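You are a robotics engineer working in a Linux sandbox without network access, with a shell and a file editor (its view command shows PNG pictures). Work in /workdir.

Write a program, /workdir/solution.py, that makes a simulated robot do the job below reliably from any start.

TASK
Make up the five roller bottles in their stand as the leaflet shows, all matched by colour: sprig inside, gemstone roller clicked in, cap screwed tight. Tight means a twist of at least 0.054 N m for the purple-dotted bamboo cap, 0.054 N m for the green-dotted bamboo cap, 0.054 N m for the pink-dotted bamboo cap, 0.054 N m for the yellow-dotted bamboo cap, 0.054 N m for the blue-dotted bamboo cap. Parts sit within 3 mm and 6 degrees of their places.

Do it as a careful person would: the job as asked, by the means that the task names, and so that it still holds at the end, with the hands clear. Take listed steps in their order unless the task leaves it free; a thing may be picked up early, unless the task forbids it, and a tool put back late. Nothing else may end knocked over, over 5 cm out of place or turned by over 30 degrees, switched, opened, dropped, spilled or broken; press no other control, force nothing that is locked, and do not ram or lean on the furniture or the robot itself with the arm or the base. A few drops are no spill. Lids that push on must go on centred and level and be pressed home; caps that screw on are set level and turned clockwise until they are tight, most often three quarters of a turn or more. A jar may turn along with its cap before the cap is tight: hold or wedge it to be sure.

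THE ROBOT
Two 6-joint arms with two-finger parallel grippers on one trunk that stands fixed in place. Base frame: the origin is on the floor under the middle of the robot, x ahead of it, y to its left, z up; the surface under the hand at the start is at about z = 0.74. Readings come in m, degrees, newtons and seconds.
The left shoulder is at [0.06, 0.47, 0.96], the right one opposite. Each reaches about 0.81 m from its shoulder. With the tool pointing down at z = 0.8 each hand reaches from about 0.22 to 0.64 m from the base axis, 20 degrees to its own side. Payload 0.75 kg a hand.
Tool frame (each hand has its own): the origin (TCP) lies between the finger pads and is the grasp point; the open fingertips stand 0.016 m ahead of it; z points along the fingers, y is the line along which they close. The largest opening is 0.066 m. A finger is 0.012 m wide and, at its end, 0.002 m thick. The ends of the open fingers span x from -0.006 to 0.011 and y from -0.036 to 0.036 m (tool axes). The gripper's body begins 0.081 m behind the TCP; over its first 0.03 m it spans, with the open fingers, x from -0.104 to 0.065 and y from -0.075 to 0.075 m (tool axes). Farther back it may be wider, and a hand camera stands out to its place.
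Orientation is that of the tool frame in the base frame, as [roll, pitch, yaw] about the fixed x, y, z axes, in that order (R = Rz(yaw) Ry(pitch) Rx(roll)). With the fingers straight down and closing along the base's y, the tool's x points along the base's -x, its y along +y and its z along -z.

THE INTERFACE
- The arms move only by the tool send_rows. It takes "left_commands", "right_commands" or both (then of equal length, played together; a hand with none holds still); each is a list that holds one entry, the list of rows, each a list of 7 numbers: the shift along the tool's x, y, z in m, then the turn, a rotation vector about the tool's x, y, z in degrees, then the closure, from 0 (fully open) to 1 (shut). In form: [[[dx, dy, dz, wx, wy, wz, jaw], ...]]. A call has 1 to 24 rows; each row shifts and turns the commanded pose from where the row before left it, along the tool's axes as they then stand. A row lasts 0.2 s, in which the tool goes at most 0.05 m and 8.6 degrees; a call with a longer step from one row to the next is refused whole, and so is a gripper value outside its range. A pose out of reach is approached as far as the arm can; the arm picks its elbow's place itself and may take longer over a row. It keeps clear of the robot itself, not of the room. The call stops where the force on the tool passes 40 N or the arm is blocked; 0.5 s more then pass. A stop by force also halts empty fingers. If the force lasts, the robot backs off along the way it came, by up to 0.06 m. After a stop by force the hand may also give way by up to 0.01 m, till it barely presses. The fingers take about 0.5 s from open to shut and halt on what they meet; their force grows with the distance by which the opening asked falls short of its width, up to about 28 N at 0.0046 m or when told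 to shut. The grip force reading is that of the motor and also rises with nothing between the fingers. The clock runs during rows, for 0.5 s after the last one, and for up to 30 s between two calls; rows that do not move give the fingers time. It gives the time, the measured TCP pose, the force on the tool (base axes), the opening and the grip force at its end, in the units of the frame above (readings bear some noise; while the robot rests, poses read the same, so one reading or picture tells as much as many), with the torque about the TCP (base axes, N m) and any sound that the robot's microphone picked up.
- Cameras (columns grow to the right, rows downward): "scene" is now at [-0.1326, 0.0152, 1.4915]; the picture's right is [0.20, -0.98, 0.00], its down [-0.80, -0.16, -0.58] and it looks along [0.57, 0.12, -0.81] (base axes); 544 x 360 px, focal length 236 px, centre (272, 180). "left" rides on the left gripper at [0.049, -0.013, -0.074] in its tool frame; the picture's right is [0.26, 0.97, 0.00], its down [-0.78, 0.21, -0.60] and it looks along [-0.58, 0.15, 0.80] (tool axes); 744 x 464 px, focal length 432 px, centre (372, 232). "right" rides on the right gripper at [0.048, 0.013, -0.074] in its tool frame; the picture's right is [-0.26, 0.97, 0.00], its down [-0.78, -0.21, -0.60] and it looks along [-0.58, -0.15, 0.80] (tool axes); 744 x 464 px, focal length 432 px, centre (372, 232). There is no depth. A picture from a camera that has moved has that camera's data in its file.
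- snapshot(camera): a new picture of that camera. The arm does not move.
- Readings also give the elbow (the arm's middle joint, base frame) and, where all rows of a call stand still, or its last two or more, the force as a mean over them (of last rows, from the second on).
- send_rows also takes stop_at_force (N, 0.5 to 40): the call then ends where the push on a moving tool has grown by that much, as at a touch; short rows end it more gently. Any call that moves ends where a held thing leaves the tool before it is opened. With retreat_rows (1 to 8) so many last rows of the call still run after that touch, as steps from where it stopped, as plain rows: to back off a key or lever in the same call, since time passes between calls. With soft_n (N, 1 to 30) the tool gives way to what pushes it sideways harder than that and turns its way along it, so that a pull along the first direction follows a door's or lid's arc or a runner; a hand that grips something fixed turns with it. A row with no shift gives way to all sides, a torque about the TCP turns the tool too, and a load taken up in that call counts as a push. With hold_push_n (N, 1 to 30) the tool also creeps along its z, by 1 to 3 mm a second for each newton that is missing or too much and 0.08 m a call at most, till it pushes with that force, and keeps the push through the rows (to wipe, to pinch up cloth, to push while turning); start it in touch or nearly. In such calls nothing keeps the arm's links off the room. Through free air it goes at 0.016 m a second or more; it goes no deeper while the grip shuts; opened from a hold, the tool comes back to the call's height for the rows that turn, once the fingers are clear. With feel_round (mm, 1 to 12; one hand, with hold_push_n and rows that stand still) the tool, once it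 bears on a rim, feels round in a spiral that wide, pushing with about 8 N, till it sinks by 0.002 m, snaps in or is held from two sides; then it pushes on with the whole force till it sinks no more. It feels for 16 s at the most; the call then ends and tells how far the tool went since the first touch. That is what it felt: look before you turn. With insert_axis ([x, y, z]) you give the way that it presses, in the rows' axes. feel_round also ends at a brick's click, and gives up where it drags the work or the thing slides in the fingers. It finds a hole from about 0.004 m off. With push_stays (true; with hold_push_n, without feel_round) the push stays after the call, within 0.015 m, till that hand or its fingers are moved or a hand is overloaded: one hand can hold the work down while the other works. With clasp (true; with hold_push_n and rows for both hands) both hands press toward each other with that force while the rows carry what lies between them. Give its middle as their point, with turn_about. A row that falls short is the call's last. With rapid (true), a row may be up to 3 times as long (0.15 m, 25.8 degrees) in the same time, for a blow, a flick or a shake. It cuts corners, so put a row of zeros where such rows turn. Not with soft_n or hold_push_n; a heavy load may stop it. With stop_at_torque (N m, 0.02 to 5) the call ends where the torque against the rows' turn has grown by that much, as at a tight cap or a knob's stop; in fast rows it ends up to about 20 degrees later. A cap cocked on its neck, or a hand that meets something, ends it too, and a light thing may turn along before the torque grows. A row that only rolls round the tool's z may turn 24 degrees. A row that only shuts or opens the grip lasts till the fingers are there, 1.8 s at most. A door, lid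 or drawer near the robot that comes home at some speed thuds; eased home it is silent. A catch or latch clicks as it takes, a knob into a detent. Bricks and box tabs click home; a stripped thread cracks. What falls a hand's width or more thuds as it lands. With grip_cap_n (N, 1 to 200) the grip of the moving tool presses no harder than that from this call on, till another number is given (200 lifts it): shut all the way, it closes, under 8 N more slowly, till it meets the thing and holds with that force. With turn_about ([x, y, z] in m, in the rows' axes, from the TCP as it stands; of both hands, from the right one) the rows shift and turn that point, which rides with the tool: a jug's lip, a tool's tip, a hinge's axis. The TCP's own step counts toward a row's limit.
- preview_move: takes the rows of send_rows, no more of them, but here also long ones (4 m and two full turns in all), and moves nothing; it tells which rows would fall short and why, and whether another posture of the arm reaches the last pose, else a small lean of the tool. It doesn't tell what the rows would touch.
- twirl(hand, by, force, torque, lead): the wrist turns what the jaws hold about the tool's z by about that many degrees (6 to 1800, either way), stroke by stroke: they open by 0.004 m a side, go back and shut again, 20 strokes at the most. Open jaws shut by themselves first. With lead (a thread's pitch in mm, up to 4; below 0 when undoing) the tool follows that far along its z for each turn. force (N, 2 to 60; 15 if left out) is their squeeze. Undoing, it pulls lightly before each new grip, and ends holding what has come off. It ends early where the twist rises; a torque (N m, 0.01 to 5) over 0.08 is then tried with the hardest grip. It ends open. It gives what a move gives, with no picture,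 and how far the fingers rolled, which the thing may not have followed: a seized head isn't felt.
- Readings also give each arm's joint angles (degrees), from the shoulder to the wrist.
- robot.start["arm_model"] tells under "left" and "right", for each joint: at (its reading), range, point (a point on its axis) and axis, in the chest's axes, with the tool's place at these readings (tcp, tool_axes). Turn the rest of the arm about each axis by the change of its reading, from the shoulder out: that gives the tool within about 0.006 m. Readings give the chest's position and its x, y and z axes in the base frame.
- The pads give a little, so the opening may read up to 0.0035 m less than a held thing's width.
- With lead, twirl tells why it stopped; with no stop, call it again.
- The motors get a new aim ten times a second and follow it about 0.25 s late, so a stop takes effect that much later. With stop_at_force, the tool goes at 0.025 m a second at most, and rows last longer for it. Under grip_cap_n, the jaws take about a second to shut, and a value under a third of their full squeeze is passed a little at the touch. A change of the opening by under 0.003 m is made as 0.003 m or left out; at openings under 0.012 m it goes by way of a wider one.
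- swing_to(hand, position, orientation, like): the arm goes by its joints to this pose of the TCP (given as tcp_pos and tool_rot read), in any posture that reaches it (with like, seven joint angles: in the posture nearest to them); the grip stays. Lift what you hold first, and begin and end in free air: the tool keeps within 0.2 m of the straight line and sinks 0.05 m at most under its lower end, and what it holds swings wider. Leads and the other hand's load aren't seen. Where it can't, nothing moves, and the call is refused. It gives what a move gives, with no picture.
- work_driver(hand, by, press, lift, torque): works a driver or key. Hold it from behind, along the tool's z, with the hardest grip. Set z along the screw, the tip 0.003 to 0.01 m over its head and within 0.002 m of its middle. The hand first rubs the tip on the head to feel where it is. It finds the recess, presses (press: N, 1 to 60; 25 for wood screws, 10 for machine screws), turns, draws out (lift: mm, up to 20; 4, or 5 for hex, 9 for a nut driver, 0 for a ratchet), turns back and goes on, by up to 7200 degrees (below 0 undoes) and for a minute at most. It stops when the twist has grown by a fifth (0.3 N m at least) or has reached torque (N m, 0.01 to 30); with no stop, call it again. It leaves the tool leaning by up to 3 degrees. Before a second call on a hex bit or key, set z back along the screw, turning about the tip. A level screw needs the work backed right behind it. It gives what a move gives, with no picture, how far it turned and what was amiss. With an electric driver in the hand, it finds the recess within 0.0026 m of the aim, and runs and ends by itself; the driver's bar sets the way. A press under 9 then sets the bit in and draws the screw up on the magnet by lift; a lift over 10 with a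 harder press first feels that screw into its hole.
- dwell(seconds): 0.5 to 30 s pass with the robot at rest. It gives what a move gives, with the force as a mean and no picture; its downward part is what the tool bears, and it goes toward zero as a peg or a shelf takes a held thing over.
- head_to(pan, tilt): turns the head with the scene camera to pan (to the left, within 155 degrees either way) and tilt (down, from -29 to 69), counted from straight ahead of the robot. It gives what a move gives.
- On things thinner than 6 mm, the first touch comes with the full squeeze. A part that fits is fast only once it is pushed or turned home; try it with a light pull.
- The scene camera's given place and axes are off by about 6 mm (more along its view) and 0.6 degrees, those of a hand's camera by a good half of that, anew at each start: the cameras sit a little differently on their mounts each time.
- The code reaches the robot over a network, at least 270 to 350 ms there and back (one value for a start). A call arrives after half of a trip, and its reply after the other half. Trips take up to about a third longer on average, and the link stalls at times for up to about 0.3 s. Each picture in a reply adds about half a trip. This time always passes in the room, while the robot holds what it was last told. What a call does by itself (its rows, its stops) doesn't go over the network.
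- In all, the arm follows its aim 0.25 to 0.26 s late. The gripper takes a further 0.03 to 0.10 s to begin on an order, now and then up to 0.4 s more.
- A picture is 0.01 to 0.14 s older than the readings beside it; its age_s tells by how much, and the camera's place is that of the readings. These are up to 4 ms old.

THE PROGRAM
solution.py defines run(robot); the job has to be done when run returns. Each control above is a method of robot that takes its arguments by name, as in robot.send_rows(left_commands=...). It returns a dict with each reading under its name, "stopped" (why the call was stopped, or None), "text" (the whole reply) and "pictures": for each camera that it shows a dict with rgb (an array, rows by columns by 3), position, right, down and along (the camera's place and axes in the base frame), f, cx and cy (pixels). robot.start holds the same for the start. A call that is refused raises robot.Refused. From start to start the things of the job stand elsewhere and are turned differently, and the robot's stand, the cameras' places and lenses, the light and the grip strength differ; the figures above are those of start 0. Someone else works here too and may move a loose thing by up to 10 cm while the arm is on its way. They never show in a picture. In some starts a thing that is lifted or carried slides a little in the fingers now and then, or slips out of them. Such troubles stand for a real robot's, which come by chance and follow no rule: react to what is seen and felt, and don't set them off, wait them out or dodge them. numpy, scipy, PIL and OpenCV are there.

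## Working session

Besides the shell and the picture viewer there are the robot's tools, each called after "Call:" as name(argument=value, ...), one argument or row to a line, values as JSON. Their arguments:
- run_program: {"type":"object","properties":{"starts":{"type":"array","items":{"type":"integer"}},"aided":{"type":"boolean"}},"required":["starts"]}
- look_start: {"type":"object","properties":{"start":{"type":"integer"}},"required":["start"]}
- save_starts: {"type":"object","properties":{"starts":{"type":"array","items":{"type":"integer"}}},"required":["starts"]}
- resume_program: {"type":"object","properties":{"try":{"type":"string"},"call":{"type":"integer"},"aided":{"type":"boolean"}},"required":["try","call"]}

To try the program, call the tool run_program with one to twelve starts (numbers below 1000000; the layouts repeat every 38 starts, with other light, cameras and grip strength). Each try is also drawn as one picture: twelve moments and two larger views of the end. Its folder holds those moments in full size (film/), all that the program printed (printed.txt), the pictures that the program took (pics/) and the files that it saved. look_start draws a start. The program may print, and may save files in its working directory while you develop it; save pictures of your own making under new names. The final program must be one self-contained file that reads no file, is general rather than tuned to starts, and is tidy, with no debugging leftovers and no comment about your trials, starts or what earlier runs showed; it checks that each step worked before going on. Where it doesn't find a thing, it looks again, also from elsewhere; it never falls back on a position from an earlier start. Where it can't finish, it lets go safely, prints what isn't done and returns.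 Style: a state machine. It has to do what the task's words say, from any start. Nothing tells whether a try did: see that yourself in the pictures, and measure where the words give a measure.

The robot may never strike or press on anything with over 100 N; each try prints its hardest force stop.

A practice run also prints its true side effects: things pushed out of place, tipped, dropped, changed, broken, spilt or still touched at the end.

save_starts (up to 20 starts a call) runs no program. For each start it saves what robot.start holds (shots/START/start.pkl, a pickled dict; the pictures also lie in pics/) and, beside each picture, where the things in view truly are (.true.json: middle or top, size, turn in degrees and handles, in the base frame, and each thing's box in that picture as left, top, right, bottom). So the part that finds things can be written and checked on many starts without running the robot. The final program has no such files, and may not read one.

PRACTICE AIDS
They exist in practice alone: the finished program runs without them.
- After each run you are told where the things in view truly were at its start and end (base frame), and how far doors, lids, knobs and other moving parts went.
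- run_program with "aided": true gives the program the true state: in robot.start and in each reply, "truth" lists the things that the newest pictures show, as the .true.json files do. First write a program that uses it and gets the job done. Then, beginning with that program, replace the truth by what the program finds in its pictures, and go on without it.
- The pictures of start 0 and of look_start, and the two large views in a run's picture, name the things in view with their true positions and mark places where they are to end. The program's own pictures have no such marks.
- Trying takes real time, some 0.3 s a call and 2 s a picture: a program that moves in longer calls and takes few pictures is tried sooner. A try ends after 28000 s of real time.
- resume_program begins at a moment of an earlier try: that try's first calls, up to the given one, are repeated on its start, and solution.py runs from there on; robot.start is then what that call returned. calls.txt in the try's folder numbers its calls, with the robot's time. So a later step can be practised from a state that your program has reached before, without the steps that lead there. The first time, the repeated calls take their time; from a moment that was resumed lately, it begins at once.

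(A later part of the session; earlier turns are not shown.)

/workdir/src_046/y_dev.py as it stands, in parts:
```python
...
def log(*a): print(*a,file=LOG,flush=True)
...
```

Call:
run_program(
  starts=[23,1037,10,12,14,17,20,21,24,26,27,28],
  aided=true,
)

```text
start 23: the program ran to its end; ended at 3352 s after 2125 calls; force stops 0; side effects: none; picture: runs/047_start23/film.png
truly, at the start (base frame, m): lavender roller bottle middle [0.451, 0.286, 0.793], turned 1.0 degrees; lavender sprig middle [0.4, 0.279, 0.78], turned -90.0 degrees; rosemary roller bottle middle [0.544, 0.308, 0.793], turned -51.0 degrees; heather roller bottle middle [0.579, 0.113, 0.793], turned 48.0 degrees; heather sprig middle [0.4, 0.243, 0.78], turned -90.0 degrees; goldenrod roller bottle middle [0.479, 0.243, 0.793], turned 42.0 degrees; goldenrod sprig middle [0.4, 0.315, 0.78], turned -90.0 degrees; cornflower roller bottle middle [0.649, 0.231, 0.777], turned -125.0 degrees; cornflower sprig middle [0.4, 0.207, 0.78], turned -90.0 degrees; amethyst roller ball middle [0.445, -0.108, 0.756], turned 42.0 degrees; purple-dotted bamboo cap middle [0.534, -0.124, 0.761], turned -14.0 degrees; jade roller ball middle [0.311, -0.177, 0.747], turned -41.0 degrees; green-dotted bamboo cap middle [0.54, -0.283, 0.76], turned 120.0 degrees; rose quartz roller ball middle [0.3, -0.125, 0.747], turned -53.0 degrees; pink-dotted bamboo cap middle [0.417, -0.276, 0.761], turned 97.0 degrees; citrine roller ball middle [0.361, -0.049, 0.756], turned -130.0 degrees
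truly, at the end (base frame, m): heather roller bottle middle [0.522, 0.034, 0.799], turned 10.0 degrees; heather sprig middle [0.522, 0.034, 0.789], turned 17.0 degrees; goldenrod roller bottle middle [0.52, -0.012, 0.799], turned -138.0 degrees; goldenrod sprig middle [0.52, -0.011, 0.79], turned 67.0 degrees; cornflower roller bottle middle [0.519, -0.058, 0.799], turned 98.0 degrees; cornflower sprig middle [0.519, -0.058, 0.789], turned -101.0 degrees; purple-dotted bamboo cap middle [0.524, 0.125, 0.846], turned -75.0 degrees; green-dotted bamboo cap middle [0.524, 0.08, 0.846], turned -177.0 degrees; pink-dotted bamboo cap middle [0.522, 0.034, 0.846], turned -114.0 degrees; yellow-dotted bamboo cap middle [0.52, -0.012, 0.846], turned -10.0 degrees; blue-dotted bamboo cap middle [0.519, -0.058, 0.846], turned -29.0 degrees; candle cup middle [0.58, 0.495, 0.766], turned -90.0 degrees; cream candle middle [0.57, 0.648, 0.799], turned -90.0 degrees; drip dish middle [0.58, 0.57, 0.756], turned -90.0 degrees
pick (purple sprig): the fingers didn't get hold of it
All five bottles are made up.

start 1037: the program ran to its end; ended at 3121 s after 1869 calls; force stops 2, the hardest at 48 N; side effects: none; picture: runs/047_start1037/film.png
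truly, at the start (base frame, m): lavender roller bottle middle [0.489, 0.402, 0.793], turned -8.0 degrees; lavender sprig middle [0.4, 0.379, 0.78], turned -90.0 degrees; rosemary roller bottle middle [0.582, 0.427, 0.793], turned 83.0 degrees; rosemary sprig middle [0.4, 0.271, 0.78], turned -90.0 degrees; heather roller bottle middle [0.582, 0.27, 0.793], turned 45.0 degrees; heather sprig middle [0.4, 0.343, 0.78], turned -90.0 degrees; goldenrod roller bottle middle [0.528, 0.304, 0.793], turned 130.0 degrees; goldenrod sprig middle [0.4, 0.415, 0.78], turned -90.0 degrees; cornflower roller bottle middle [0.611, 0.379, 0.793], turned -57.0 degrees; cornflower sprig middle [0.4, 0.307, 0.78], turned -90.0 degrees; amethyst roller ball middle [0.451, 0.172, 0.756], turned -102.0 degrees; purple-dotted bamboo cap middle [0.587, -0.027, 0.761], turned -45.0 degrees; jade roller ball middle [0.439, -0.134, 0.756], turned -91.0 degrees; green-dotted bamboo cap middle [0.549, -0.232, 0.752], turned -178.0 degrees; rose quartz roller ball middle [0.533, -0.083, 0.756], turned -74.0 degrees; pink-dotted bamboo cap middle [0.493, -0.201, 0.752], turned -91.0 degrees
truly, at the end (base frame, m): lavender roller bottle middle [0.52, 0.226, 0.799], turned 163.0 degrees; lavender sprig middle [0.521, 0.227, 0.79], turned 61.0 degrees; rosemary roller bottle middle [0.52, 0.18, 0.799], turned 7.0 degrees; rosemary sprig middle [0.518, 0.18, 0.79], turned 3.0 degrees; heather roller bottle middle [0.518, 0.134, 0.799], turned -14.0 degrees; heather sprig middle [0.518, 0.135, 0.79], turned 105.0 degrees; goldenrod roller bottle middle [0.518, 0.088, 0.799], turned 74.0 degrees; goldenrod sprig middle [0.518, 0.089, 0.789], turned 126.0 degrees; cornflower roller bottle middle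 [0.518, 0.044, 0.799], turned -115.0 degrees; cornflower sprig middle [0.518, 0.045, 0.79], turned 1.0 degrees; purple-dotted bamboo cap middle [0.52, 0.226, 0.846], turned -176.0 degrees; green-dotted bamboo cap middle [0.52, 0.18, 0.846], turned -152.0 degrees; pink-dotted bamboo cap middle [0.518, 0.134, 0.846], turned -166.0 degrees; yellow-dotted bamboo cap middle [0.518, 0.088, 0.846], turned -56.0 degrees; blue-dotted bamboo cap middle [0.518, 0.044, 0.846], turned -13.0 degrees; candle cup middle [0.58, 0.595, 0.766], turned -90.0 degrees
pick (blue roller): the fingers didn't get round the part
recover (blue roller): stopped in row 1 (left hand): the force on the tool passed its limit at 48 N (the readings are from after the stop); the commanded pose is now the measured one
pick (blue roller): stopped in row 1 (left hand): the force on the tool passed its limit at 43 N (the readings are from after the stop); the commanded pose is now the measured one
pick (blue roller): the fingers didn't get round the part
All five bottles are made up.

start 10: the program ran to its end; ended at 6124 s after 3061 calls; force stops 0; side effects: none; picture: runs/047_start10/film.png
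truly, at the start (base frame, m): lavender roller bottle middle [0.462, 0.314, 0.793], turned 164.0 degrees; rosemary roller bottle middle [0.582, 0.405, 0.752], turned -178.0 degrees; heather roller bottle middle [0.61, 0.154, 0.793], turned 153.0 degrees; goldenrod roller bottle middle [0.483, 0.202, 0.793], turned 109.0 degrees; cornflower roller bottle middle [0.57, 0.255, 0.793], turned -66.0 degrees; amethyst roller ball middle [0.375, -0.016, 0.756], turned -141.0 degrees; purple-dotted bamboo cap middle [0.56, -0.13, 0.764], turned -90.0 degrees; jade roller ball middle [0.375, -0.268, 0.756], turned -150.0 degrees; green-dotted bamboo cap middle [0.57, -0.304, 0.751], turned -105.0 degrees; rose quartz roller ball middle [0.3, -0.145, 0.747], turned -127.0 degrees; pink-dotted bamboo cap middle [0.458, -0.195, 0.761], turned 25.0 degrees; yellow-dotted bamboo cap middle [0.605, -0.149, 0.76], turned -56.0 degrees; blue-dotted bamboo cap middle [0.487, -0.115, 0.761], turned -6.0 degrees; blue work board middle [0.475, 0.035, 0.753], turned -90.0 degrees; roller bottle stand middle [0.515, 0.035, 0.763], turned -90.0 degrees; candle cup middle [0.58, 0.495, 0.766], turned -90.0 degrees
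truly, at the end (base frame, m): lavender roller bottle middle [0.516, 0.126, 0.799], turned -18.0 degrees; lavender sprig middle [0.516, 0.126, 0.789], turned -171.0 degrees; rosemary roller bottle middle [0.517, 0.081, 0.799], turned 119.0 degrees; rosemary sprig middle [0.517, 0.081, 0.789], turned -7.0 degrees; heather roller bottle middle [0.515, 0.034, 0.799], turned 104.0 degrees; heather sprig middle [0.516, 0.034, 0.789], turned 1.0 degrees; goldenrod roller bottle middle [0.515, -0.011, 0.799], turned -79.0 degrees; goldenrod sprig middle [0.516, -0.012, 0.79], turned 22.0 degrees; cornflower roller bottle middle [0.516, -0.058, 0.799], turned -25.0 degrees; cornflower sprig middle [0.516, -0.058, 0.789], turned 33.0 degrees; purple-dotted bamboo cap middle [0.516, 0.126, 0.846], turned -8.0 degrees; green-dotted bamboo cap middle [0.517, 0.081, 0.846], turned 109.0 degrees; pink-dotted bamboo cap middle [0.515, 0.034, 0.846], turned -26.0 degrees; yellow-dotted bamboo cap middle [0.515, -0.011, 0.846], turned 7.0 degrees; lapis roller ball middle [0.553, -0.324, 0.747], turned 131.0 degrees; blue-dotted bamboo cap middle [0.487, -0.115, 0.761], turned -6.0 degrees
screw (yellow cap): the fingers didn't get round the part
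Not done: the blue roller isn't clicked in; the blue cap isn't screwed tight.

start 12: the program ran to its end; ended at 2966 s after 1790 calls; force stops 0; side effects: none; picture: runs/047_start12/film.png
truly, at the start (base frame, m): lavender roller bottle middle [0.445, 0.335, 0.793], turned -110.0 degrees; rosemary roller bottle middle [0.481, 0.398, 0.793], turned 6.0 degrees; heather roller bottle middle [0.548, 0.218, 0.793], turned -100.0 degrees; goldenrod roller bottle middle [0.427, 0.282, 0.793], turned 49.0 degrees; cornflower roller bottle middle [0.554, 0.336, 0.793], turned -168.0 degrees; amethyst roller ball middle [0.535, -0.285, 0.747], turned -131.0 degrees; purple-dotted bamboo cap middle [0.492, -0.084, 0.76], turned 59.0 degrees; green-dotted bamboo cap middle [0.514, -0.212, 0.761], turned 90.0 degrees; pink-dotted bamboo cap middle [0.439, -0.214, 0.761], turned -55.0 degrees; citrine roller ball middle [0.585, -0.19, 0.747], turned 178.0 degrees; yellow-dotted bamboo cap middle [0.492, -0.151, 0.761], turned 50.0 degrees; lapis roller ball middle [0.577, -0.127, 0.747], turned 23.0 degrees; blue-dotted bamboo cap middle [0.39, -0.134, 0.761], turned 7.0 degrees; roller bottle stand middle [0.465, 0.085, 0.763], turned -90.0 degrees; blue work board middle [0.425, 0.085, 0.753], turned -90.0 degrees; roller bottle leaflet middle [0.734, 0.172, 0.873], turned -105.0 degrees
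truly, at the end (base frame, m): lavender roller bottle middle [0.465, 0.179, 0.799], turned 46.0 degrees; lavender sprig middle [0.469, 0.179, 0.79], turned 73.0 degrees; rosemary roller bottle middle [0.466, 0.133, 0.799], turned 165.0 degrees; rosemary sprig middle [0.468, 0.135, 0.79], turned 106.0 degrees; heather roller bottle middle [0.466, 0.085, 0.799], turned -166.0 degrees; heather sprig middle [0.465, 0.086, 0.79], turned 121.0 degrees; goldenrod roller bottle middle [0.465, 0.039, 0.799], turned -134.0 degrees; goldenrod sprig middle [0.466, 0.039, 0.789], turned 76.0 degrees; cornflower roller bottle middle [0.466, -0.005, 0.799], turned 102.0 degrees; cornflower sprig middle [0.466, -0.005, 0.789], turned 107.0 degrees; purple-dotted bamboo cap middle [0.465, 0.179, 0.846], turned 174.0 degrees; green-dotted bamboo cap middle [0.466, 0.133, 0.846], turned 171.0 degrees; pink-dotted bamboo cap middle [0.466, 0.085, 0.846], turned -48.0 degrees; yellow-dotted bamboo cap middle [0.465, 0.039, 0.846], turned -39.0 degrees; blue-dotted bamboo cap middle [0.466, -0.005, 0.846], turned -70.0 degrees; candle cup middle [0.53, 0.545, 0.766], turned -90.0 degrees
All five bottles are made up.

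start 14: the program ran to its end; ended at 3845 s after 2273 calls; force stops 0; side effects: none; picture: runs/047_start14/film.png
truly, at the start (base frame, m): lavender roller bottle middle [0.47, 0.279, 0.793], turned 0.0 degrees; lavender sprig middle [0.4, 0.279, 0.78], turned -90.0 degrees; rosemary roller bottle middle [0.592, 0.309, 0.793], turned 158.0 degrees; heather roller bottle middle [0.586, 0.13, 0.793], turned -54.0 degrees; heather sprig middle [0.4, 0.243, 0.78], turned -90.0 degrees; goldenrod roller bottle middle [0.441, 0.238, 0.793], turned -55.0 degrees; goldenrod sprig middle [0.4, 0.315, 0.78], turned -90.0 degrees; cornflower roller bottle middle [0.57, 0.255, 0.793], turned -66.0 degrees; amethyst roller ball middle [0.429, -0.258, 0.756], turned -111.0 degrees; purple-dotted bamboo cap middle [0.574, -0.109, 0.761], turned 9.0 degrees; green-dotted bamboo cap middle [0.591, -0.252, 0.761], turned 97.0 degrees; rose quartz roller ball middle [0.432, -0.298, 0.747], turned -37.0 degrees; pink-dotted bamboo cap middle [0.474, -0.281, 0.76], turned -1.0 degrees; citrine roller ball middle [0.519, -0.223, 0.756], turned 40.0 degrees; yellow-dotted bamboo cap middle [0.591, -0.191, 0.761], turned -4.0 degrees; blue-dotted bamboo cap middle [0.464, -0.227, 0.761], turned -28.0 degrees
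truly, at the end (base frame, m): heather roller bottle middle [0.518, 0.037, 0.799], turned -109.0 degrees; heather sprig middle [0.518, 0.038, 0.79], turned 124.0 degrees; goldenrod roller bottle middle [0.518, -0.01, 0.799], turned 103.0 degrees; goldenrod sprig middle [0.515, -0.011, 0.79], turned 38.0 degrees; cornflower roller bottle middle [0.518, -0.055, 0.799], turned -48.0 degrees; cornflower sprig middle [0.518, -0.056, 0.789], turned 112.0 degrees; purple-dotted bamboo cap middle [0.517, 0.127, 0.846], turned -155.0 degrees; green-dotted bamboo cap middle [0.517, 0.082, 0.846], turned -106.0 degrees; pink-dotted bamboo cap middle [0.518, 0.037, 0.846], turned -7.0 degrees; yellow-dotted bamboo cap middle [0.518, -0.01, 0.846], turned 92.0 degrees; blue-dotted bamboo cap middle [0.518, -0.055, 0.846], turned -11.0 degrees; candle cup middle [0.58, 0.495, 0.766], turned -90.0 degrees; cream candle middle [0.57, 0.648, 0.799], turned -90.0 degrees; drip dish middle [0.58, 0.57, 0.756], turned -90.0 degrees
insert (blue bottle): stopped in row 4 (left hand): the held thing left the tool; the commanded pose is now the measured one
pick (yellow cap): it isn't where it was
All five bottles are made up.

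start 17: the program ran to its end; ended at 3262 s after 1875 calls; force stops 0; side effects: none; picture: runs/047_start17/film.png
truly, at the start (base frame, m): lavender roller bottle middle [0.44, 0.437, 0.793], turned -24.0 degrees; lavender sprig middle [0.35, 0.379, 0.78], turned -90.0 degrees; rosemary roller bottle middle [0.551, 0.507, 0.784], turned 2.0 degrees; rosemary sprig middle [0.35, 0.271, 0.78], turned -90.0 degrees; heather roller bottle middle [0.51, 0.3, 0.793], turned -88.0 degrees; heather sprig middle [0.35, 0.343, 0.78], turned -90.0 degrees; goldenrod roller bottle middle [0.468, 0.324, 0.793], turned -144.0 degrees; goldenrod sprig middle [0.35, 0.415, 0.78], turned -90.0 degrees; cornflower roller bottle middle [0.495, 0.369, 0.793], turned -93.0 degrees; cornflower sprig middle [0.35, 0.307, 0.78], turned -90.0 degrees; purple-dotted bamboo cap middle [0.51, -0.03, 0.764], turned -90.0 degrees; jade roller ball middle [0.377, -0.142, 0.756], turned 169.0 degrees; green-dotted bamboo cap middle [0.56, -0.175, 0.76], turned 47.0 degrees; rose quartz roller ball middle [0.392, -0.182, 0.756], turned -30.0 degrees; pink-dotted bamboo cap middle [0.412, -0.101, 0.761], turned -91.0 degrees; yellow-dotted bamboo cap middle [0.553, -0.045, 0.761], turned 29.0 degrees
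truly, at the end (base frame, m): lavender roller bottle middle [0.471, 0.23, 0.799], turned -103.0 degrees; rosemary roller bottle middle [0.471, 0.183, 0.799], turned 135.0 degrees; rosemary sprig middle [0.469, 0.185, 0.79], turned -37.0 degrees; heather roller bottle middle [0.471, 0.137, 0.799], turned 76.0 degrees; heather sprig middle [0.47, 0.136, 0.79], turned 65.0 degrees; goldenrod roller bottle middle [0.471, 0.092, 0.799], turned -112.0 degrees; goldenrod sprig middle [0.471, 0.091, 0.79], turned 52.0 degrees; cornflower roller bottle middle [0.472, 0.047, 0.799], turned -47.0 degrees; cornflower sprig middle [0.472, 0.047, 0.789], turned -16.0 degrees; purple-dotted bamboo cap middle [0.471, 0.23, 0.846], turned -177.0 degrees; green-dotted bamboo cap middle [0.471, 0.183, 0.846], turned 146.0 degrees; pink-dotted bamboo cap middle [0.471, 0.137, 0.846], turned -166.0 degrees; yellow-dotted bamboo cap middle [0.471, 0.092, 0.846], turned -145.0 degrees; blue-dotted bamboo cap middle [0.472, 0.047, 0.846], turned -133.0 degrees; candle cup middle [0.53, 0.595, 0.766], turned -90.0 degrees
insert (blue cap): it doesn't go in
All five bottles are made up.

start 20: the program ran to its end; ended at 2821 s after 1653 calls; force stops 0; side effects: none; picture: runs/047_start20/film.png
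truly, at the start (base frame, m): lavender roller bottle middle [0.463, 0.264, 0.793], turned -166.0 degrees; lavender sprig middle [0.4, 0.279, 0.78], turned -90.0 degrees; rosemary roller bottle middle [0.609, 0.307, 0.793], turned -1.0 degrees; rosemary sprig middle [0.4, 0.171, 0.78], turned -90.0 degrees; heather roller bottle middle [0.598, 0.129, 0.793], turned -137.0 degrees; heather sprig middle [0.4, 0.243, 0.78], turned -90.0 degrees; goldenrod roller bottle middle [0.459, 0.209, 0.793], turned 169.0 degrees; goldenrod sprig middle [0.4, 0.315, 0.78], turned -90.0 degrees; cornflower roller bottle middle [0.591, 0.268, 0.793], turned -12.0 degrees; cornflower sprig middle [0.4, 0.207, 0.78], turned -90.0 degrees; amethyst roller ball middle [0.569, -0.317, 0.747], turned 179.0 degrees; purple-dotted bamboo cap middle [0.603, -0.143, 0.761], turned -59.0 degrees; jade roller ball middle [0.383, -0.04, 0.756], turned -135.0 degrees; green-dotted bamboo cap middle [0.59, -0.249, 0.761], turned -3.0 degrees; rose quartz roller ball middle [0.366, 0.204, 0.756], turned -137.0 degrees; pink-dotted bamboo cap middle [0.511, -0.209, 0.761], turned 87.0 degrees
truly, at the end (base frame, m): lavender roller bottle middle [0.516, 0.129, 0.799], turned -105.0 degrees; lavender sprig middle [0.516, 0.128, 0.789], turned -25.0 degrees; rosemary roller bottle middle [0.516, 0.084, 0.799], turned -73.0 degrees; rosemary sprig middle [0.516, 0.084, 0.789], turned -31.0 degrees; heather roller bottle middle [0.516, 0.037, 0.799], turned 161.0 degrees; heather sprig middle [0.516, 0.038, 0.79], turned -25.0 degrees; goldenrod roller bottle middle [0.516, -0.008, 0.799], turned -17.0 degrees; goldenrod sprig middle [0.515, -0.007, 0.79], turned -40.0 degrees; cornflower roller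 bottle middle [0.515, -0.054, 0.799], turned -167.0 degrees; cornflower sprig middle [0.515, -0.056, 0.79], turned -34.0 degrees; purple-dotted bamboo cap middle [0.516, 0.129, 0.846], turned -145.0 degrees; green-dotted bamboo cap middle [0.516, 0.084, 0.846], turned -65.0 degrees; pink-dotted bamboo cap middle [0.516, 0.037, 0.846], turned -18.0 degrees; yellow-dotted bamboo cap middle [0.516, -0.008, 0.846], turned -59.0 degrees; blue-dotted bamboo cap middle [0.515, -0.054, 0.846], turned -39.0 degrees; candle cup middle [0.58, 0.495, 0.766], turned -90.0 degrees
All five bottles are made up.

start 21: the program ran to its end; ended at 3296 s after 2011 calls; force stops 0; side effects: none; picture: runs/047_start21/film.png
truly, at the start (base frame, m): lavender roller bottle middle [0.51, 0.417, 0.784], turned -10.0 degrees; lavender sprig middle [0.4, 0.279, 0.78], turned -90.0 degrees; rosemary roller bottle middle [0.586, 0.305, 0.793], turned -95.0 degrees; rosemary sprig middle [0.4, 0.171, 0.78], turned -90.0 degrees; heather roller bottle middle [0.592, 0.176, 0.793], turned -116.0 degrees; heather sprig middle [0.4, 0.243, 0.78], turned -90.0 degrees; goldenrod roller bottle middle [0.481, 0.208, 0.793], turned 103.0 degrees; goldenrod sprig middle [0.4, 0.315, 0.78], turned -90.0 degrees; cornflower roller bottle middle [0.57, 0.255, 0.793], turned -66.0 degrees; cornflower sprig middle [0.4, 0.207, 0.78], turned -90.0 degrees; purple-dotted bamboo cap middle [0.595, -0.132, 0.761], turned -69.0 degrees; jade roller ball middle [0.395, -0.007, 0.756], turned -158.0 degrees; green-dotted bamboo cap middle [0.565, -0.24, 0.764], turned -90.0 degrees; rose quartz roller ball middle [0.457, 0.069, 0.756], turned -92.0 degrees; pink-dotted bamboo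 cap middle [0.46, -0.175, 0.761], turned -13.0 degrees; citrine roller ball middle [0.347, -0.098, 0.756], turned 142.0 degrees
truly, at the end (base frame, m): lavender roller bottle middle [0.516, 0.129, 0.799], turned 15.0 degrees; lavender sprig middle [0.515, 0.127, 0.79], turned -145.0 degrees; rosemary roller bottle middle [0.513, 0.083, 0.799], turned -165.0 degrees; rosemary sprig middle [0.513, 0.084, 0.79], turned -44.0 degrees; heather roller bottle middle [0.512, 0.039, 0.799], turned -173.0 degrees; heather sprig middle [0.512, 0.039, 0.789], turned 72.0 degrees; goldenrod roller bottle middle [0.512, -0.008, 0.799], turned -76.0 degrees; goldenrod sprig middle [0.512, -0.007, 0.789], turned 126.0 degrees; cornflower roller bottle middle [0.511, -0.053, 0.799], turned -51.0 degrees; cornflower sprig middle [0.511, -0.053, 0.789], turned -42.0 degrees; purple-dotted bamboo cap middle [0.516, 0.129, 0.846], turned -158.0 degrees; green-dotted bamboo cap middle [0.513, 0.083, 0.846], turned -114.0 degrees; pink-dotted bamboo cap middle [0.512, 0.039, 0.846], turned -47.0 degrees; yellow-dotted bamboo cap middle [0.512, -0.008, 0.846], turned 122.0 degrees; blue-dotted bamboo cap middle [0.511, -0.053, 0.846], turned 3.0 degrees; candle cup middle [0.58, 0.495, 0.766], turned -90.0 degrees
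inspect (yellow cap): the cap isn't as it was left
verify (yellow cap): the cap hasn't gone down
inspect (yellow cap): the cap isn't as it was left
All five bottles are made up.

start 24: the program ran to its end; ended at 3647 s after 2039 calls; force stops 0; side effects: none; picture: runs/047_start24/film.png
truly, at the start (base frame, m): lavender roller bottle middle [0.455, 0.354, 0.793], turned -152.0 degrees; lavender sprig middle [0.4, 0.279, 0.78], turned -90.0 degrees; rosemary roller bottle middle [0.561, 0.348, 0.793], turned 86.0 degrees; rosemary sprig middle [0.4, 0.171, 0.78], turned -90.0 degrees; heather roller bottle middle [0.595, 0.206, 0.793], turned 111.0 degrees; heather sprig middle [0.4, 0.243, 0.78], turned -90.0 degrees; goldenrod roller bottle middle [0.519, 0.238, 0.793], turned -24.0 degrees; goldenrod sprig middle [0.4, 0.315, 0.78], turned -90.0 degrees; cornflower roller bottle middle [0.587, 0.273, 0.793], turned 155.0 degrees; cornflower sprig middle [0.4, 0.207, 0.78], turned -90.0 degrees; amethyst roller ball middle [0.359, 0.164, 0.756], turned 152.0 degrees; purple-dotted bamboo cap middle [0.56, -0.13, 0.764], turned -90.0 degrees; jade roller ball middle [0.456, -0.007, 0.756], turned -75.0 degrees; green-dotted bamboo cap middle [0.541, -0.274, 0.761], turned 100.0 degrees; pink-dotted bamboo cap middle [0.434, -0.175, 0.761], turned -131.0 degrees; citrine roller ball middle [0.462, -0.245, 0.756], turned -38.0 degrees
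truly, at the end (base frame, m): lavender roller bottle middle [0.515, 0.129, 0.799], turned 14.0 degrees; rosemary roller bottle middle [0.515, 0.083, 0.799], turned 14.0 degrees; heather roller bottle middle [0.515, 0.038, 0.799], turned 43.0 degrees; heather sprig middle [0.514, 0.04, 0.79], turned 80.0 degrees; goldenrod roller bottle middle [0.514, -0.008, 0.799], turned 154.0 degrees; goldenrod sprig middle [0.512, -0.008, 0.79], turned -61.0 degrees; cornflower roller bottle middle [0.514, -0.053, 0.799], turned 100.0 degrees; cornflower sprig middle [0.514, -0.054, 0.789], turned -144.0 degrees; purple-dotted bamboo cap middle [0.515, 0.129, 0.846], turned -79.0 degrees; green-dotted bamboo cap middle [0.515, 0.083, 0.846], turned -87.0 degrees; pink-dotted bamboo cap middle [0.515, 0.038, 0.846], turned -95.0 degrees; yellow-dotted bamboo cap middle [0.514, -0.008, 0.846], turned -9.0 degrees; blue-dotted bamboo cap middle [0.514, -0.053, 0.846], turned -18.0 degrees; candle cup middle [0.58, 0.495, 0.766], turned -90.0 degrees; cream candle middle [0.57, 0.648, 0.799], turned -90.0 degrees; drip dish middle [0.58, 0.57, 0.756], turned -90.0 degrees
pick (green roller): it isn't where it was
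All five bottles are made up.

start 26: the program ran to its end; ended at 3367 s after 2071 calls; force stops 0; side effects: none; picture: runs/047_start26/film.png
truly, at the start (base frame, m): lavender roller bottle middle [0.511, 0.285, 0.793], turned 159.0 degrees; lavender sprig middle [0.4, 0.279, 0.78], turned -90.0 degrees; rosemary roller bottle middle [0.565, 0.287, 0.793], turned 10.0 degrees; rosemary sprig middle [0.4, 0.171, 0.78], turned -90.0 degrees; heather roller bottle middle [0.601, 0.183, 0.793], turned 104.0 degrees; heather sprig middle [0.4, 0.243, 0.78], turned -90.0 degrees; goldenrod roller bottle middle [0.463, 0.225, 0.793], turned -48.0 degrees; goldenrod sprig middle [0.4, 0.315, 0.78], turned -90.0 degrees; cornflower roller bottle middle [0.59, 0.238, 0.793], turned 14.0 degrees; cornflower sprig middle [0.4, 0.207, 0.78], turned -90.0 degrees; amethyst roller ball middle [0.356, 0.028, 0.756], turned 115.0 degrees; purple-dotted bamboo cap middle [0.602, -0.133, 0.76], turned 51.0 degrees; jade roller ball middle [0.318, -0.134, 0.747], turned -114.0 degrees; green-dotted bamboo cap middle [0.536, -0.232, 0.761], turned -9.0 degrees; rose quartz roller ball middle [0.362, -0.125, 0.756], turned -134.0 degrees; pink-dotted bamboo cap middle [0.493, -0.324, 0.752], turned 166.0 degrees
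truly, at the end (base frame, m): rosemary roller bottle middle [0.515, 0.084, 0.799], turned -75.0 degrees; heather roller bottle middle [0.514, 0.036, 0.799], turned 14.0 degrees; heather sprig middle [0.514, 0.037, 0.789], turned 21.0 degrees; goldenrod roller bottle middle [0.515, -0.008, 0.799], turned 11.0 degrees; goldenrod sprig middle [0.515, -0.008, 0.789], turned -38.0 degrees; cornflower roller bottle middle [0.515, -0.055, 0.799], turned -111.0 degrees; cornflower sprig middle [0.516, -0.056, 0.79], turned -55.0 degrees; purple-dotted bamboo cap middle [0.514, 0.129, 0.846], turned 147.0 degrees; green-dotted bamboo cap middle [0.515, 0.084, 0.846], turned -137.0 degrees; pink-dotted bamboo cap middle [0.514, 0.036, 0.846], turned -17.0 degrees; yellow-dotted bamboo cap middle [0.515, -0.008, 0.846], turned 30.0 degrees; blue-dotted bamboo cap middle [0.515, -0.055, 0.846], turned -5.0 degrees; candle cup middle [0.58, 0.495, 0.766], turned -90.0 degrees; cream candle middle [0.57, 0.648, 0.799], turned -90.0 degrees; drip dish middle [0.58, 0.57, 0.756], turned -90.0 degrees
insert (pink bottle): it doesn't go down
All five bottles are made up.

start 27: the program ran to its end; ended at 2966 s after 1762 calls; force stops 0; side effects: none; picture: runs/047_start27/film.png
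truly, at the start (base frame, m): lavender roller bottle middle [0.526, 0.322, 0.793], turned 168.0 degrees; lavender sprig middle [0.4, 0.329, 0.78], turned -90.0 degrees; rosemary roller bottle middle [0.565, 0.36, 0.793], turned -99.0 degrees; rosemary sprig middle [0.4, 0.221, 0.78], turned -90.0 degrees; heather roller bottle middle [0.601, 0.172, 0.793], turned -125.0 degrees; heather sprig middle [0.4, 0.293, 0.78], turned -90.0 degrees; goldenrod roller bottle middle [0.443, 0.237, 0.793], turned -76.0 degrees; goldenrod sprig middle [0.4, 0.365, 0.78], turned -90.0 degrees; cornflower roller bottle middle [0.574, 0.274, 0.793], turned 82.0 degrees; cornflower sprig middle [0.4, 0.257, 0.78], turned -90.0 degrees; purple-dotted bamboo cap middle [0.585, -0.091, 0.76], turned -56.0 degrees; green-dotted bamboo cap middle [0.57, -0.256, 0.751], turned -121.0 degrees; pink-dotted bamboo cap middle [0.535, -0.272, 0.752], turned -16.0 degrees; citrine roller ball middle [0.435, -0.2, 0.756], turned -177.0 degrees; yellow-dotted bamboo cap middle [0.597, -0.174, 0.761], turned 105.0 degrees; lapis roller ball middle [0.5, -0.149, 0.756], turned -170.0 degrees
truly, at the end (base frame, m): lavender roller bottle middle [0.517, 0.177, 0.799], turned 118.0 degrees; rosemary roller bottle middle [0.515, 0.13, 0.799], turned -165.0 degrees; rosemary sprig middle [0.514, 0.133, 0.79], turned -37.0 degrees; heather roller bottle middle [0.514, 0.085, 0.799], turned -170.0 degrees; heather sprig middle [0.515, 0.085, 0.789], turned -27.0 degrees; goldenrod roller bottle middle [0.513, 0.038, 0.799], turned -10.0 degrees; goldenrod sprig middle [0.512, 0.035, 0.79], turned 42.0 degrees; cornflower roller bottle middle [0.513, -0.007, 0.799], turned 40.0 degrees; cornflower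 sprig middle [0.512, -0.01, 0.79], turned 93.0 degrees; purple-dotted bamboo cap middle [0.517, 0.177, 0.846], turned -149.0 degrees; green-dotted bamboo cap middle [0.515, 0.13, 0.846], turned -116.0 degrees; pink-dotted bamboo cap middle [0.514, 0.085, 0.846], turned -76.0 degrees; yellow-dotted bamboo cap middle [0.513, 0.038, 0.847], turned -110.0 degrees; blue-dotted bamboo cap middle [0.513, -0.007, 0.846], turned -38.0 degrees; candle cup middle [0.58, 0.545, 0.766], turned -90.0 degrees
All five bottles are made up.

start 28: the program ran to its end; ended at 4542 s after 2702 calls; force stops 0; side effects: none; picture: runs/047_start28/film.png
truly, at the start (base frame, m): lavender roller bottle middle [0.448, 0.266, 0.793], turned 89.0 degrees; rosemary roller bottle middle [0.536, 0.295, 0.793], turned 23.0 degrees; rosemary sprig middle [0.4, 0.171, 0.78], turned -90.0 degrees; heather roller bottle middle [0.582, 0.209, 0.793], turned 83.0 degrees; goldenrod roller bottle middle [0.49, 0.225, 0.793], turned -77.0 degrees; cornflower roller bottle middle [0.605, 0.268, 0.793], turned -13.0 degrees; cornflower sprig middle [0.4, 0.207, 0.78], turned -90.0 degrees; amethyst roller ball middle [0.632, -0.15, 0.747], turned -52.0 degrees; purple-dotted bamboo cap middle [0.56, -0.13, 0.764], turned -90.0 degrees; jade roller ball middle [0.37, -0.268, 0.756], turned -90.0 degrees; green-dotted bamboo cap middle [0.598, -0.227, 0.761], turned 24.0 degrees; rose quartz roller ball middle [0.303, -0.178, 0.747], turned 101.0 degrees; pink-dotted bamboo cap middle [0.493, -0.253, 0.761], turned 93.0 degrees; citrine roller ball middle [0.313, -0.114, 0.747], turned 161.0 degrees; yellow-dotted bamboo cap middle [0.566, -0.179, 0.761], turned -5.0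 degrees; lapis roller ball middle [0.461, -0.108, 0.756], turned 27.0 degrees
truly, at the end (base frame, m): rosemary roller bottle middle [0.517, 0.08, 0.799], turned -49.0 degrees; heather roller bottle middle [0.516, 0.034, 0.799], turned 14.0 degrees; heather sprig middle [0.515, 0.035, 0.789], turned 37.0 degrees; goldenrod roller bottle middle [0.515, -0.012, 0.799], turned 41.0 degrees; goldenrod sprig middle [0.515, -0.012, 0.789], turned -72.0 degrees; cornflower roller bottle middle [0.513, -0.058, 0.799], turned -30.0 degrees; cornflower sprig middle [0.512, -0.059, 0.79], turned 3.0 degrees; purple-dotted bamboo cap middle [0.518, 0.126, 0.847], turned -112.0 degrees; green-dotted bamboo cap middle [0.517, 0.08, 0.846], turned -117.0 degrees; pink-dotted bamboo cap middle [0.516, 0.034, 0.846], turned -122.0 degrees; yellow-dotted bamboo cap middle [0.515, -0.012, 0.846], turned -97.0 degrees; blue-dotted bamboo cap middle [0.513, -0.058, 0.846], turned -2.0 degrees; candle cup middle [0.58, 0.495, 0.766], turned -90.0 degrees; cream candle middle [0.57, 0.648, 0.799], turned -90.0 degrees; drip dish middle [0.58, 0.57, 0.756], turned -90.0 degrees
pick (green roller): it isn't where it was
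inspect (yellow cap): the cap isn't as it was left
inspect (yellow cap): the cap isn't as it was left
inspect (yellow cap): the cap isn't as it was left
inspect (yellow cap): the cap isn't as it was left
verify (yellow cap): the cap hasn't gone down
inspect (yellow cap): the cap isn't as it was left
verify (yellow cap): the cap hasn't gone down
All five bottles are made up.
```

```bash
cd /workdir; cat > lg.sh <<'E'
#!/bin/bash
# lg.sh RUN from to [grep -v pattern]
awk -v a=$2 -v b=$3 '/^[0-9]+ /{n=$1} n>=a && n<=b' /workdir/runs/$1/log.txt | grep -v "MOVED${4:+\\|$4}" | cut -c1-${W:-200}
E
chmod +x lg.sh; grep -n "blue roller" runs/047_start10/log.txt | grep -v "bottle" | head -24 | cut -c1-170; grep -c SURVEY runs/047_start10/log.txt; grep "lapis" runs/047_start10/log.txt | head -3 | cut -c1-200
```

```text
434:1573 VERIFY blue roller t=2454
437:1577   seen blue roller [45.6 -95.8 109.7] [ 0.  0. 10.] m 0.09  err [-32.4 263.2 111.7] tilt 94 (old)
438:1577   height blue roller None
441:1580   seen blue roller [46.7 -91.1 117.5] [ 0.  0. 10.] m 0.08  err [-31.3 267.9 119.5] tilt 94 (old)
442:1580   height blue roller None
445:1583   seen blue roller [45.7 -93.0 107.8] [ 0.  0. 10.] m 0.07  err [-32.3 266.0 109.8] tilt 94 (old)
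446:1583   height blue roller None
447:1583 SURVEY blue roller t=2471
456:1643 VERIFY blue roller t=2591
459:1647   seen blue roller [46.0 -95.5 113.5] [ 0.  0. 10.] m 0.08  err [-32.0 263.5 115.5] tilt 94 (old)
460:1647   height blue roller None
463:1650   seen blue roller [46.7 -91.5 115.5] [ 0.  0. 10.] m 0.08  err [-31.3 267.5 117.5] tilt 94 (old)
464:1650   height blue roller None
467:1653   seen blue roller [45.4 -92.0 108.3] [ 0.  0. 10.] m 0.10  err [-32.6 267.0 110.3] tilt 94 (old)
468:1653   height blue roller None
469:1653 SURVEY blue roller t=2607
478:1712 VERIFY blue roller t=2710
481:1716   seen blue roller [46.0 -92.7 112.2] [ 0.  0. 10.] m 0.12  err [-32.0 266.3 114.2] tilt 94 (old)
482:1716   height blue roller None
485:1719   seen blue roller [46.0 -93.0 112.1] [ 0.  0. 10.] m 0.01  err [-32.0 266.0 114.1] tilt 94 (old)
486:1719   height blue roller None
489:1722   seen blue roller [46.0 -92.3 108.7] [ 0.  0. 10.] m 0.12  err [-32.0 266.7 110.7] tilt 94 (old)
490:1722   height blue roller None
491:1722 SURVEY blue roller t=2725
18
63   seen a roller [78.7 -359.1 -1.8] [ 5.7  8.2 -0.7] m 0.72  err [0.7 -0.1 0.2] tilt 94 lapis 
63   seen a roller [221.5 -209.6 -1.8] [ 3.4 -9.4 -0.7] m 0.46  err [143.5 149.4 0.2] tilt 94 lapis 
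680   seen a roller [78.5 -359.4 -1.8] [ 5.9  8.1 -0.7] m 0.54  err [0.5 -0.4 0.2] tilt 94 lapis 
```

```bash
cd /workdir && grep -n "blue roller\|TROUBLE\|STOP.*force\|  plan" runs/047_start1037/log.txt | awk -F: '{print $2":"$3}' | grep -B1 -A3 "blue roller" | head -60 | cut -c1-230
```

```text
  plan ('0.0', 'l25/0+105 q3=106 q5=66', 'open 16.0', 'l25/0-27 q3=95 q5=35', '[46.2 92.1 91.0]', True):
576   seen blue roller [-147.8 -71.2 -0.0] [-7.7 -2.4 -5.9] m 0.79  err [0.2 -0.2 -0.0] tilt 127:
576 LOCATE blue roller t=797:
579   seen blue roller [-148.2 -71.4 -0.0] [-7.7 -2.3 -5.9] m 0.81  err [-0.2 -0.4 -0.0] tilt 127:
579 PLAN blue roller t=800:
  plan ('5.8', 'l105/1+0 q3=89 q5=50', 'open 19.2', 'l105/1+0 q3=60 q5=77', '[-110.0 -70.0 7.2]', False):
579 PICK blue roller t=801:
582   seen blue roller [-148.0 -71.4 -0.0] [-7.7 -2.4 -5.9] m 0.79  err [-0.0 -0.4 -0.0] tilt 127 (old):
582   seen blue roller [-148.1 -71.4 -0.0] [-7.7 -2.4 -5.9] m 0.80  err [-0.1 -0.4 -0.0] tilt 127 (old):
593  TROUBLE the fingers didn't get round the part | w 16.9 [-150.5 -73.5 13.4] [ 65.2  41.   91.1 -30.5  48.2 103.8]:
593 RECOVER blue roller t=819:
594  STOP stopped in row 1 (left hand): the force on the tool passed its limit at 48 N (the readings
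594  TROUBLE stopped in row 1 (left hand): the force on the tool passed its limit at 48 N (the readings are from after the stop); the commanded pose is now the measured one | w 23.3 [-151.8 -70.5 13.6] [ 65.2  40.8  91.4 -30.4  48
594 RECOVER blue roller t=821:
  plan ('4.5', 'r43/1+0 q3=102 q5=-16', 'open 23.6', 'r43/1+62 q3=42 q5=38', '[46.5 -45.8 97.0]', True):
  plan ('4.8', 'r60/1+0 q3=80 q5=20', 'open 23.6', 'r60/1+0 q3=67 q5=38', '[-80.0 -70.0 7.2]', False):
  plan ('0.4', 'l38/1+0 q3=77 q5=70', 'open 23.6', 'l38/1+36 q3=60 q5=73', '[46.9 -0.7 97.0]', True):
--
  plan ('1.6', 'l38/1+0 q3=134 q5=-44', 'open 23.6', 'l38/1-111 q3=68 q5=78', '[46.6 91.3 97.0]', True):
870 LOCATE blue roller t=1199:
873   seen blue roller [-148.4 -72.0 -0.0] [-7.8 -2.  -5.9] m 0.83  err [-0.4 -0.0 -0.0] tilt 128:
876   seen blue roller [-148.5 -72.0 0.5] [-7.4 -1.9 -6.5] m 0.81  err [-0.5 0.0 0.5] tilt 128:
876 PLAN blue roller t=1207:
  plan ('5.2', 'l120/1+0 q3=87 q5=50', 'open 23.6', 'l120/1+0 q3=60 q5=90', '[-110.0 0.0 7.2]', False):
876 PICK blue roller t=1207:
879   seen blue roller [-148.0 -72.1 0.5] [-7.4 -1.9 -6.5] m 0.83  err [0.0 -0.1 0.5] tilt 128:
879   seen blue roller [-148.1 -72.0 0.5] [-7.4 -1.9 -6.5] m 0.82  err [-0.1 0.0 0.5] tilt 128:
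891  STOP stopped in row 1 (left hand): the force on the tool passed its limit at 43 N (the readings
891  TROUBLE stopped in row 1 (left hand): the force on the tool passed its limit at 43 N (the readings are from after the stop); the commanded pose is now the measured one | w 22.7 [-148.2 -71.7 14.6] [ 60.5  41.   87.7 -14.1  50
891 RECOVER blue roller t=1233:
894 LOCATE blue roller t=1239:
897   seen blue roller [-148.3 -72.1 0.5] [-7.3 -2.  -6.5] m 0.82  err [-0.3 -0.1 0.5] tilt 128:
900   seen blue roller [-148.5 -72.0 0.5] [-7.3 -2.  -6.5] m 0.81  err [-0.5 -0.0 0.5] tilt 128:
900 PLAN blue roller t=1247:
  plan ('5.6', 'r120/1+0 q3=50 q5=64', 'open 23.6', 'r120/1+0 q3=58 q5=62', '[-110.0 -105.0 7.2]', False):
900 PICK blue roller t=1247:
904   seen blue roller [-148.6 -71.9 0.5] [-7.3 -2.2 -6.5] m 0.83  err [-0.6 0.1 0.5] tilt 128:
904   seen blue roller [-148.5 -71.9 0.5] [-7.3 -2.  -6.5] m 0.82  err [-0.5 0.1 0.5] tilt 128:
915  TROUBLE the fingers didn't get round the part | w 24.6 [-147.5 -71.6 15.5] [65.  58.4 52.9 -7.7 61.9 54.9]:
915 RECOVER blue roller t=1273:
918 LOCATE blue roller t=1279:
922   seen blue roller [-148.4 -71.8 0.5] [-7.4 -1.9 -6.5] m 0.86  err [-0.4 0.2 0.5] tilt 128:
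925   seen blue roller [-148.5 -71.8 1.1] [-7.3 -2.  -6.5] m 0.81  err [-0.5 0.2 1.1] tilt 128:
925 PLAN blue roller t=1288:
  plan ('5.1', 'l135/0+0 q3=82 q5=57', 'open 23.6', 'l135/0+0 q3=79 q5=57', '[-110.0 -105.0 7.2]', False):
925 PICK blue roller t=1288:
931   seen blue roller [-148.4 -71.7 1.1] [-7.4 -1.8 -6.5] m 0.87  err [-0.4 0.3 1.1] tilt 128:
931   seen blue roller [-148.3 -71.7 1.1] [-7.4 -1.9 -6.5] m 0.86  err [-0.3 0.3 1.1] tilt 128:
939 SET_DOWN blue roller t=1302:
957 LOCATE blue roller t=1320:
960   seen blue roller [-112.3 -105.6 7.2] [-5.4 -8.4 -0.7] m 0.91  err [-0.3 0.4 0.2] tilt 94:
963   seen blue roller [-112.3 -105.6 7.2] [-5.4 -8.4 -0.7] m 0.87  err [-0.3 0.4 0.2] tilt 94:
963 PLAN blue roller t=1328:
  plan ('1.8', 'r38/1+0 q3=105 q5=-24', 'open 23.6', 'r38/1+59 q3=54 q5=38', '[47.3 -92.4 97.0]', True):
963 PICK blue roller t=1328:
970   seen blue roller [-112.2 -104.3 7.2] [-5.4 -8.4 -0.7] m 0.82  err [-0.2 1.7 0.2] tilt 94:
970   seen blue roller [-112.4 -105.1 7.2] [-5.7 -8.2 -0.7] m 0.84  err [-0.4 0.9 0.2] tilt 94:
977 INSERT blue roller t=1348:
993 PRESS blue roller t=1373:
1001 VERIFY blue roller t=1393:
```

```bash
cd /workdir && grep "roller" runs/047_start10/log.txt | grep -v "MOVED\|seen blue roller\|height\|PRESS\|INSERT\|PLAN" | awk '$1>=600 && $1<=1730' | cut -c1-150 | head -90
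```

```text
676 LOCATE a roller t=972
680   seen a roller [78.5 -359.4 -1.8] [ 5.9  8.1 -0.7] m 0.54  err [0.5 -0.4 0.2] tilt 94 lapis 
683   seen a roller [78.6 -359.3 -1.8] [ 5.8  8.1 -0.7] m 0.50  err [0.6 -0.3 0.2] tilt 94 lapis 
683 SURVEY a roller t=982
755   seen purple roller [-99.5 -51.5 7.2] [ 4.  -9.1 -0.7] m 0.90  err [0.5 -0.5 0.2] tilt 94
755   seen yellow roller [-107.2 16.6 7.2] [-7.  -7.1 -0.7] m 0.79  err [-0.2 0.6 0.2] tilt 94 (old)
755   seen a roller [78.7 -359.2 -1.8] [ 5.8  8.1 -0.7] m 0.67  err [0.7 -0.2 0.2] tilt 94 lapis 
755   seen pink roller [-174.6 -179.8 -1.8] [ 6.4 -7.7 -0.7] m 0.65  err [0.4 0.2 0.2] tilt 94
755   seen green roller [-99.9 -302.3 7.2] [-6.9  7.2 -0.7] m 0.65  err [0.1 0.7 0.2] tilt 94 (old)
755   seen a roller [221.9 -209.2 -1.8] [ 2.8 -9.6 -0.7] m 0.49  err [143.9 149.8 0.2] tilt 94 lapis 
755 LOCATE yellow roller t=1091
758   seen yellow roller [-107.0 16.6 7.2] [-7.  -7.1 -0.7] m 0.84  err [-0.0 0.6 0.2] tilt 94
758 PICK yellow roller t=1097
765   seen yellow roller [-106.6 17.1 7.2] [-6.9 -7.2 -0.7] m 0.80  err [0.4 1.1 0.2] tilt 94
765   seen yellow roller [-107.0 16.8 7.2] [-7.  -7.1 -0.7] m 0.81  err [0.0 0.8 0.2] tilt 94
812 VERIFY yellow roller t=1179
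816   seen yellow roller [46.5 -46.1 96.7] [ 0.  0. 10.] m 0.49  err [1.5 -0.1 -0.3] tilt 0
816 LOCATE pink roller t=1185
819   seen pink roller [-174.3 -179.4 -1.8] [ 6.4 -7.7 -0.7] m 0.88  err [0.7 0.6 0.2] tilt 94
819 PICK pink roller t=1189
822   seen pink roller [-174.4 -179.7 -1.8] [ 6.4 -7.7 -0.7] m 0.83  err [0.6 0.3 0.2] tilt 94
822   seen pink roller [-174.3 -179.6 -1.8] [ 6.3 -7.7 -0.7] m 0.85  err [0.7 0.4 0.2] tilt 94
829 SET_DOWN pink roller t=1199
848 LOCATE pink roller t=1222
851   seen pink roller [-108.4 -138.1 7.2] [-6.2 -7.8 -0.7] m 0.83  err [0.6 -0.1 0.2] tilt 94
851 PICK pink roller t=1226
858   seen pink roller [-108.8 -138.3 7.2] [-6.5 -7.6 -0.7] m 0.75  err [0.2 -0.3 0.2] tilt 94
858   seen pink roller [-108.6 -138.1 7.2] [-6.3 -7.8 -0.7] m 0.80  err [0.4 -0.1 0.2] tilt 94
890 VERIFY pink roller t=1295
893   seen pink roller [43.7 -0.6 97.5] [ 0.  0. 10.] m 0.66  err [0.7 0.4 0.5] tilt 0
893 LOCATE green roller t=1298
896   seen green roller [-100.3 -302.8 7.2] [-7.   7.1 -0.7] m 0.70  err [-0.3 0.2 0.2] tilt 94
896 PICK green roller t=1301
900   seen green roller [-100.2 -301.9 7.2] [-7.   7.1 -0.7] m 0.65  err [-0.2 1.1 0.2] tilt 94
900   seen green roller [-100.2 -302.5 7.2] [-6.8  7.3 -0.7] m 0.65  err [-0.2 0.5 0.2] tilt 94
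931 VERIFY green roller t=1372
936   seen green roller [46.1 45.5 96.7] [ 0.  0. 10.] m 0.46  err [2.1 -0.5 -0.3] tilt 0
936 LOCATE purple roller t=1381
939   seen purple roller [-99.8 -51.4 7.2] [ 4.2 -9.1 -0.7] m 0.93  err [0.2 -0.4 0.2] tilt 94
939 PICK purple roller t=1385
943   seen purple roller [-99.1 -50.7 7.2] [ 4.2 -9.1 -0.7] m 0.90  err [0.9 0.3 0.2] tilt 94
943   seen purple roller [-99.4 -51.0 7.2] [ 4.2 -9.1 -0.7] m 0.90  err [0.6 0.0 0.2] tilt 94
955 SET_DOWN purple roller t=1401
969 LOCATE purple roller t=1419
972   seen purple roller [-110.5 -34.9 7.2] [-5.8  8.1 -0.7] m 0.89  err [0.5 0.1 0.2] tilt 94
972 PICK purple roller t=1423
979   seen purple roller [-109.9 -35.7 7.2] [-5.5  8.3 -0.7] m 0.68  err [1.1 -0.7 0.2] tilt 94
979   seen purple roller [-110.5 -34.9 7.2] [-5.7  8.2 -0.7] m 0.78  err [0.5 0.1 0.2] tilt 94
1011 VERIFY purple roller t=1482
1014   seen purple roller [45.9 90.5 96.9] [ 0.  0. 10.] m 0.56  err [0.9 0.5 -0.1] tilt 0
1014 LOCATE a roller t=1486
1018   seen a roller [78.4 -359.6 -1.8] [ 5.9  8.  -0.7] m 0.55  err [0.4 -0.6 0.2] tilt 94 lapis 
1021   seen a roller [78.6 -359.3 -1.8] [ 6.   8.  -0.7] m 0.52  err [0.6 -0.3 0.2] tilt 94 lapis 
1021 SURVEY a roller t=1496
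1094   seen a roller [78.7 -359.2 -1.8] [ 5.8  8.1 -0.7] m 0.67  err [0.7 -0.2 0.2] tilt 94 lapis 
1094   seen a roller [221.5 -210.5 -1.8] [ 1.9 -9.8 -0.7] m 0.44  err [143.5 148.5 0.2] tilt 94 lapis 
1094 LOCATE a roller t=1610
1098   seen a roller [78.3 -359.6 -1.8] [ 5.7  8.2 -0.7] m 0.54  err [0.3 -0.6 0.2] tilt 94 lapis 
1101   seen a roller [78.7 -359.3 -1.8] [ 5.7  8.2 -0.7] m 0.53  err [0.7 -0.3 0.2] tilt 94 lapis 
1101 SURVEY a roller t=1624
1173   seen a roller [78.6 -359.1 -1.8] [ 5.7  8.2 -0.7] m 0.66  err [0.6 -0.1 0.2] tilt 94 lapis 
1173   seen a roller [-260.5 107.6 -1.8] [-9.9  0.8 -0.7] m 0.48  err [-305.5 17.6 -98.8] tilt 0 (old) amethy
1173 LOCATE a roller t=1743
1177   seen a roller [78.5 -359.7 -1.8] [ 5.8  8.1 -0.7] m 0.54  err [0.5 -0.7 0.2] tilt 94 lapis 
1180   seen a roller [78.8 -359.5 -1.8] [ 5.9  8.  -0.7] m 0.51  err [0.8 -0.5 0.2] tilt 94 lapis 
1180 SURVEY a roller t=1755
1253   seen a roller [78.7 -359.3 -1.8] [ 5.8  8.2 -0.7] m 0.66  err [0.7 -0.3 0.2] tilt 94 lapis 
1253   seen a roller [221.7 -209.2 -1.8] [ 3.  -9.5 -0.7] m 0.48  err [143.7 149.8 0.2] tilt 94 lapis 
1253 LOCATE a roller t=1868
1257   seen a roller [78.4 -359.3 -1.8] [ 5.8  8.1 -0.7] m 0.54  err [0.4 -0.3 0.2] tilt 94 lapis 
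1260   seen a roller [78.7 -359.2 -1.8] [ 5.8  8.1 -0.7] m 0.51  err [0.7 -0.2 0.2] tilt 94 lapis 
1260 SURVEY a roller t=1881
1333   seen a roller [78.7 -359.3 -1.8] [ 5.9  8.1 -0.7] m 0.68  err [0.7 -0.3 0.2] tilt 94 (old) lapis 
1333   seen a roller [221.7 -209.4 -1.8] [ 2.1 -9.8 -0.7] m 0.46  err [143.7 149.6 0.2] tilt 94 (old) lapis 
1333 LOCATE a roller t=2009
1337   seen a roller [78.5 -359.5 -1.8] [ 5.8  8.1 -0.7] m 0.54  err [0.5 -0.5 0.2] tilt 94 lapis 
1340   seen a roller [78.7 -359.3 -1.8] [ 5.9  8.1 -0.7] m 0.52  err [0.7 -0.3 0.2] tilt 94 lapis 
1340 SURVEY a roller t=2021
1413   seen a roller [78.8 -359.4 -1.8] [ 5.8  8.1 -0.7] m 0.65  err [0.8 -0.4 0.2] tilt 94 lapis 
1413   seen a roller [191.7 194.1 -1.8] [ 1.6  9.8 -0.7] m 0.47  err [146.7 104.1 -98.8] tilt 0 (old) amethy
1413 LOCATE a roller t=2140
1417   seen a roller [78.7 -359.5 -1.8] [ 5.8  8.1 -0.7] m 0.53  err [0.7 -0.5 0.2] tilt 94 lapis 
1420   seen a roller [78.7 -359.5 -1.8] [ 5.8  8.1 -0.7] m 0.53  err [0.7 -0.5 0.2] tilt 94 lapis 
1420 SURVEY a roller t=2154
1492   seen a roller [78.6 -359.6 -1.8] [ 5.9  8.  -0.7] m 0.65  err [0.6 -0.6 0.2] tilt 94 lapis 
1492   seen a roller [221.8 -209.7 -1.8] [ 3.1 -9.5 -0.7] m 0.47  err [143.8 149.3 0.2] tilt 94 lapis 
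1492 LOCATE a roller t=2298
1496   seen a roller [78.5 -359.5 -1.8] [ 5.8  8.1 -0.7] m 0.53  err [0.5 -0.5 0.2] tilt 94 lapis 
1499   seen a roller [78.8 -359.4 -1.8] [ 6.   8.  -0.7] m 0.52  err [0.8 -0.4 0.2] tilt 94 lapis 
1499 SURVEY a roller t=2313
```

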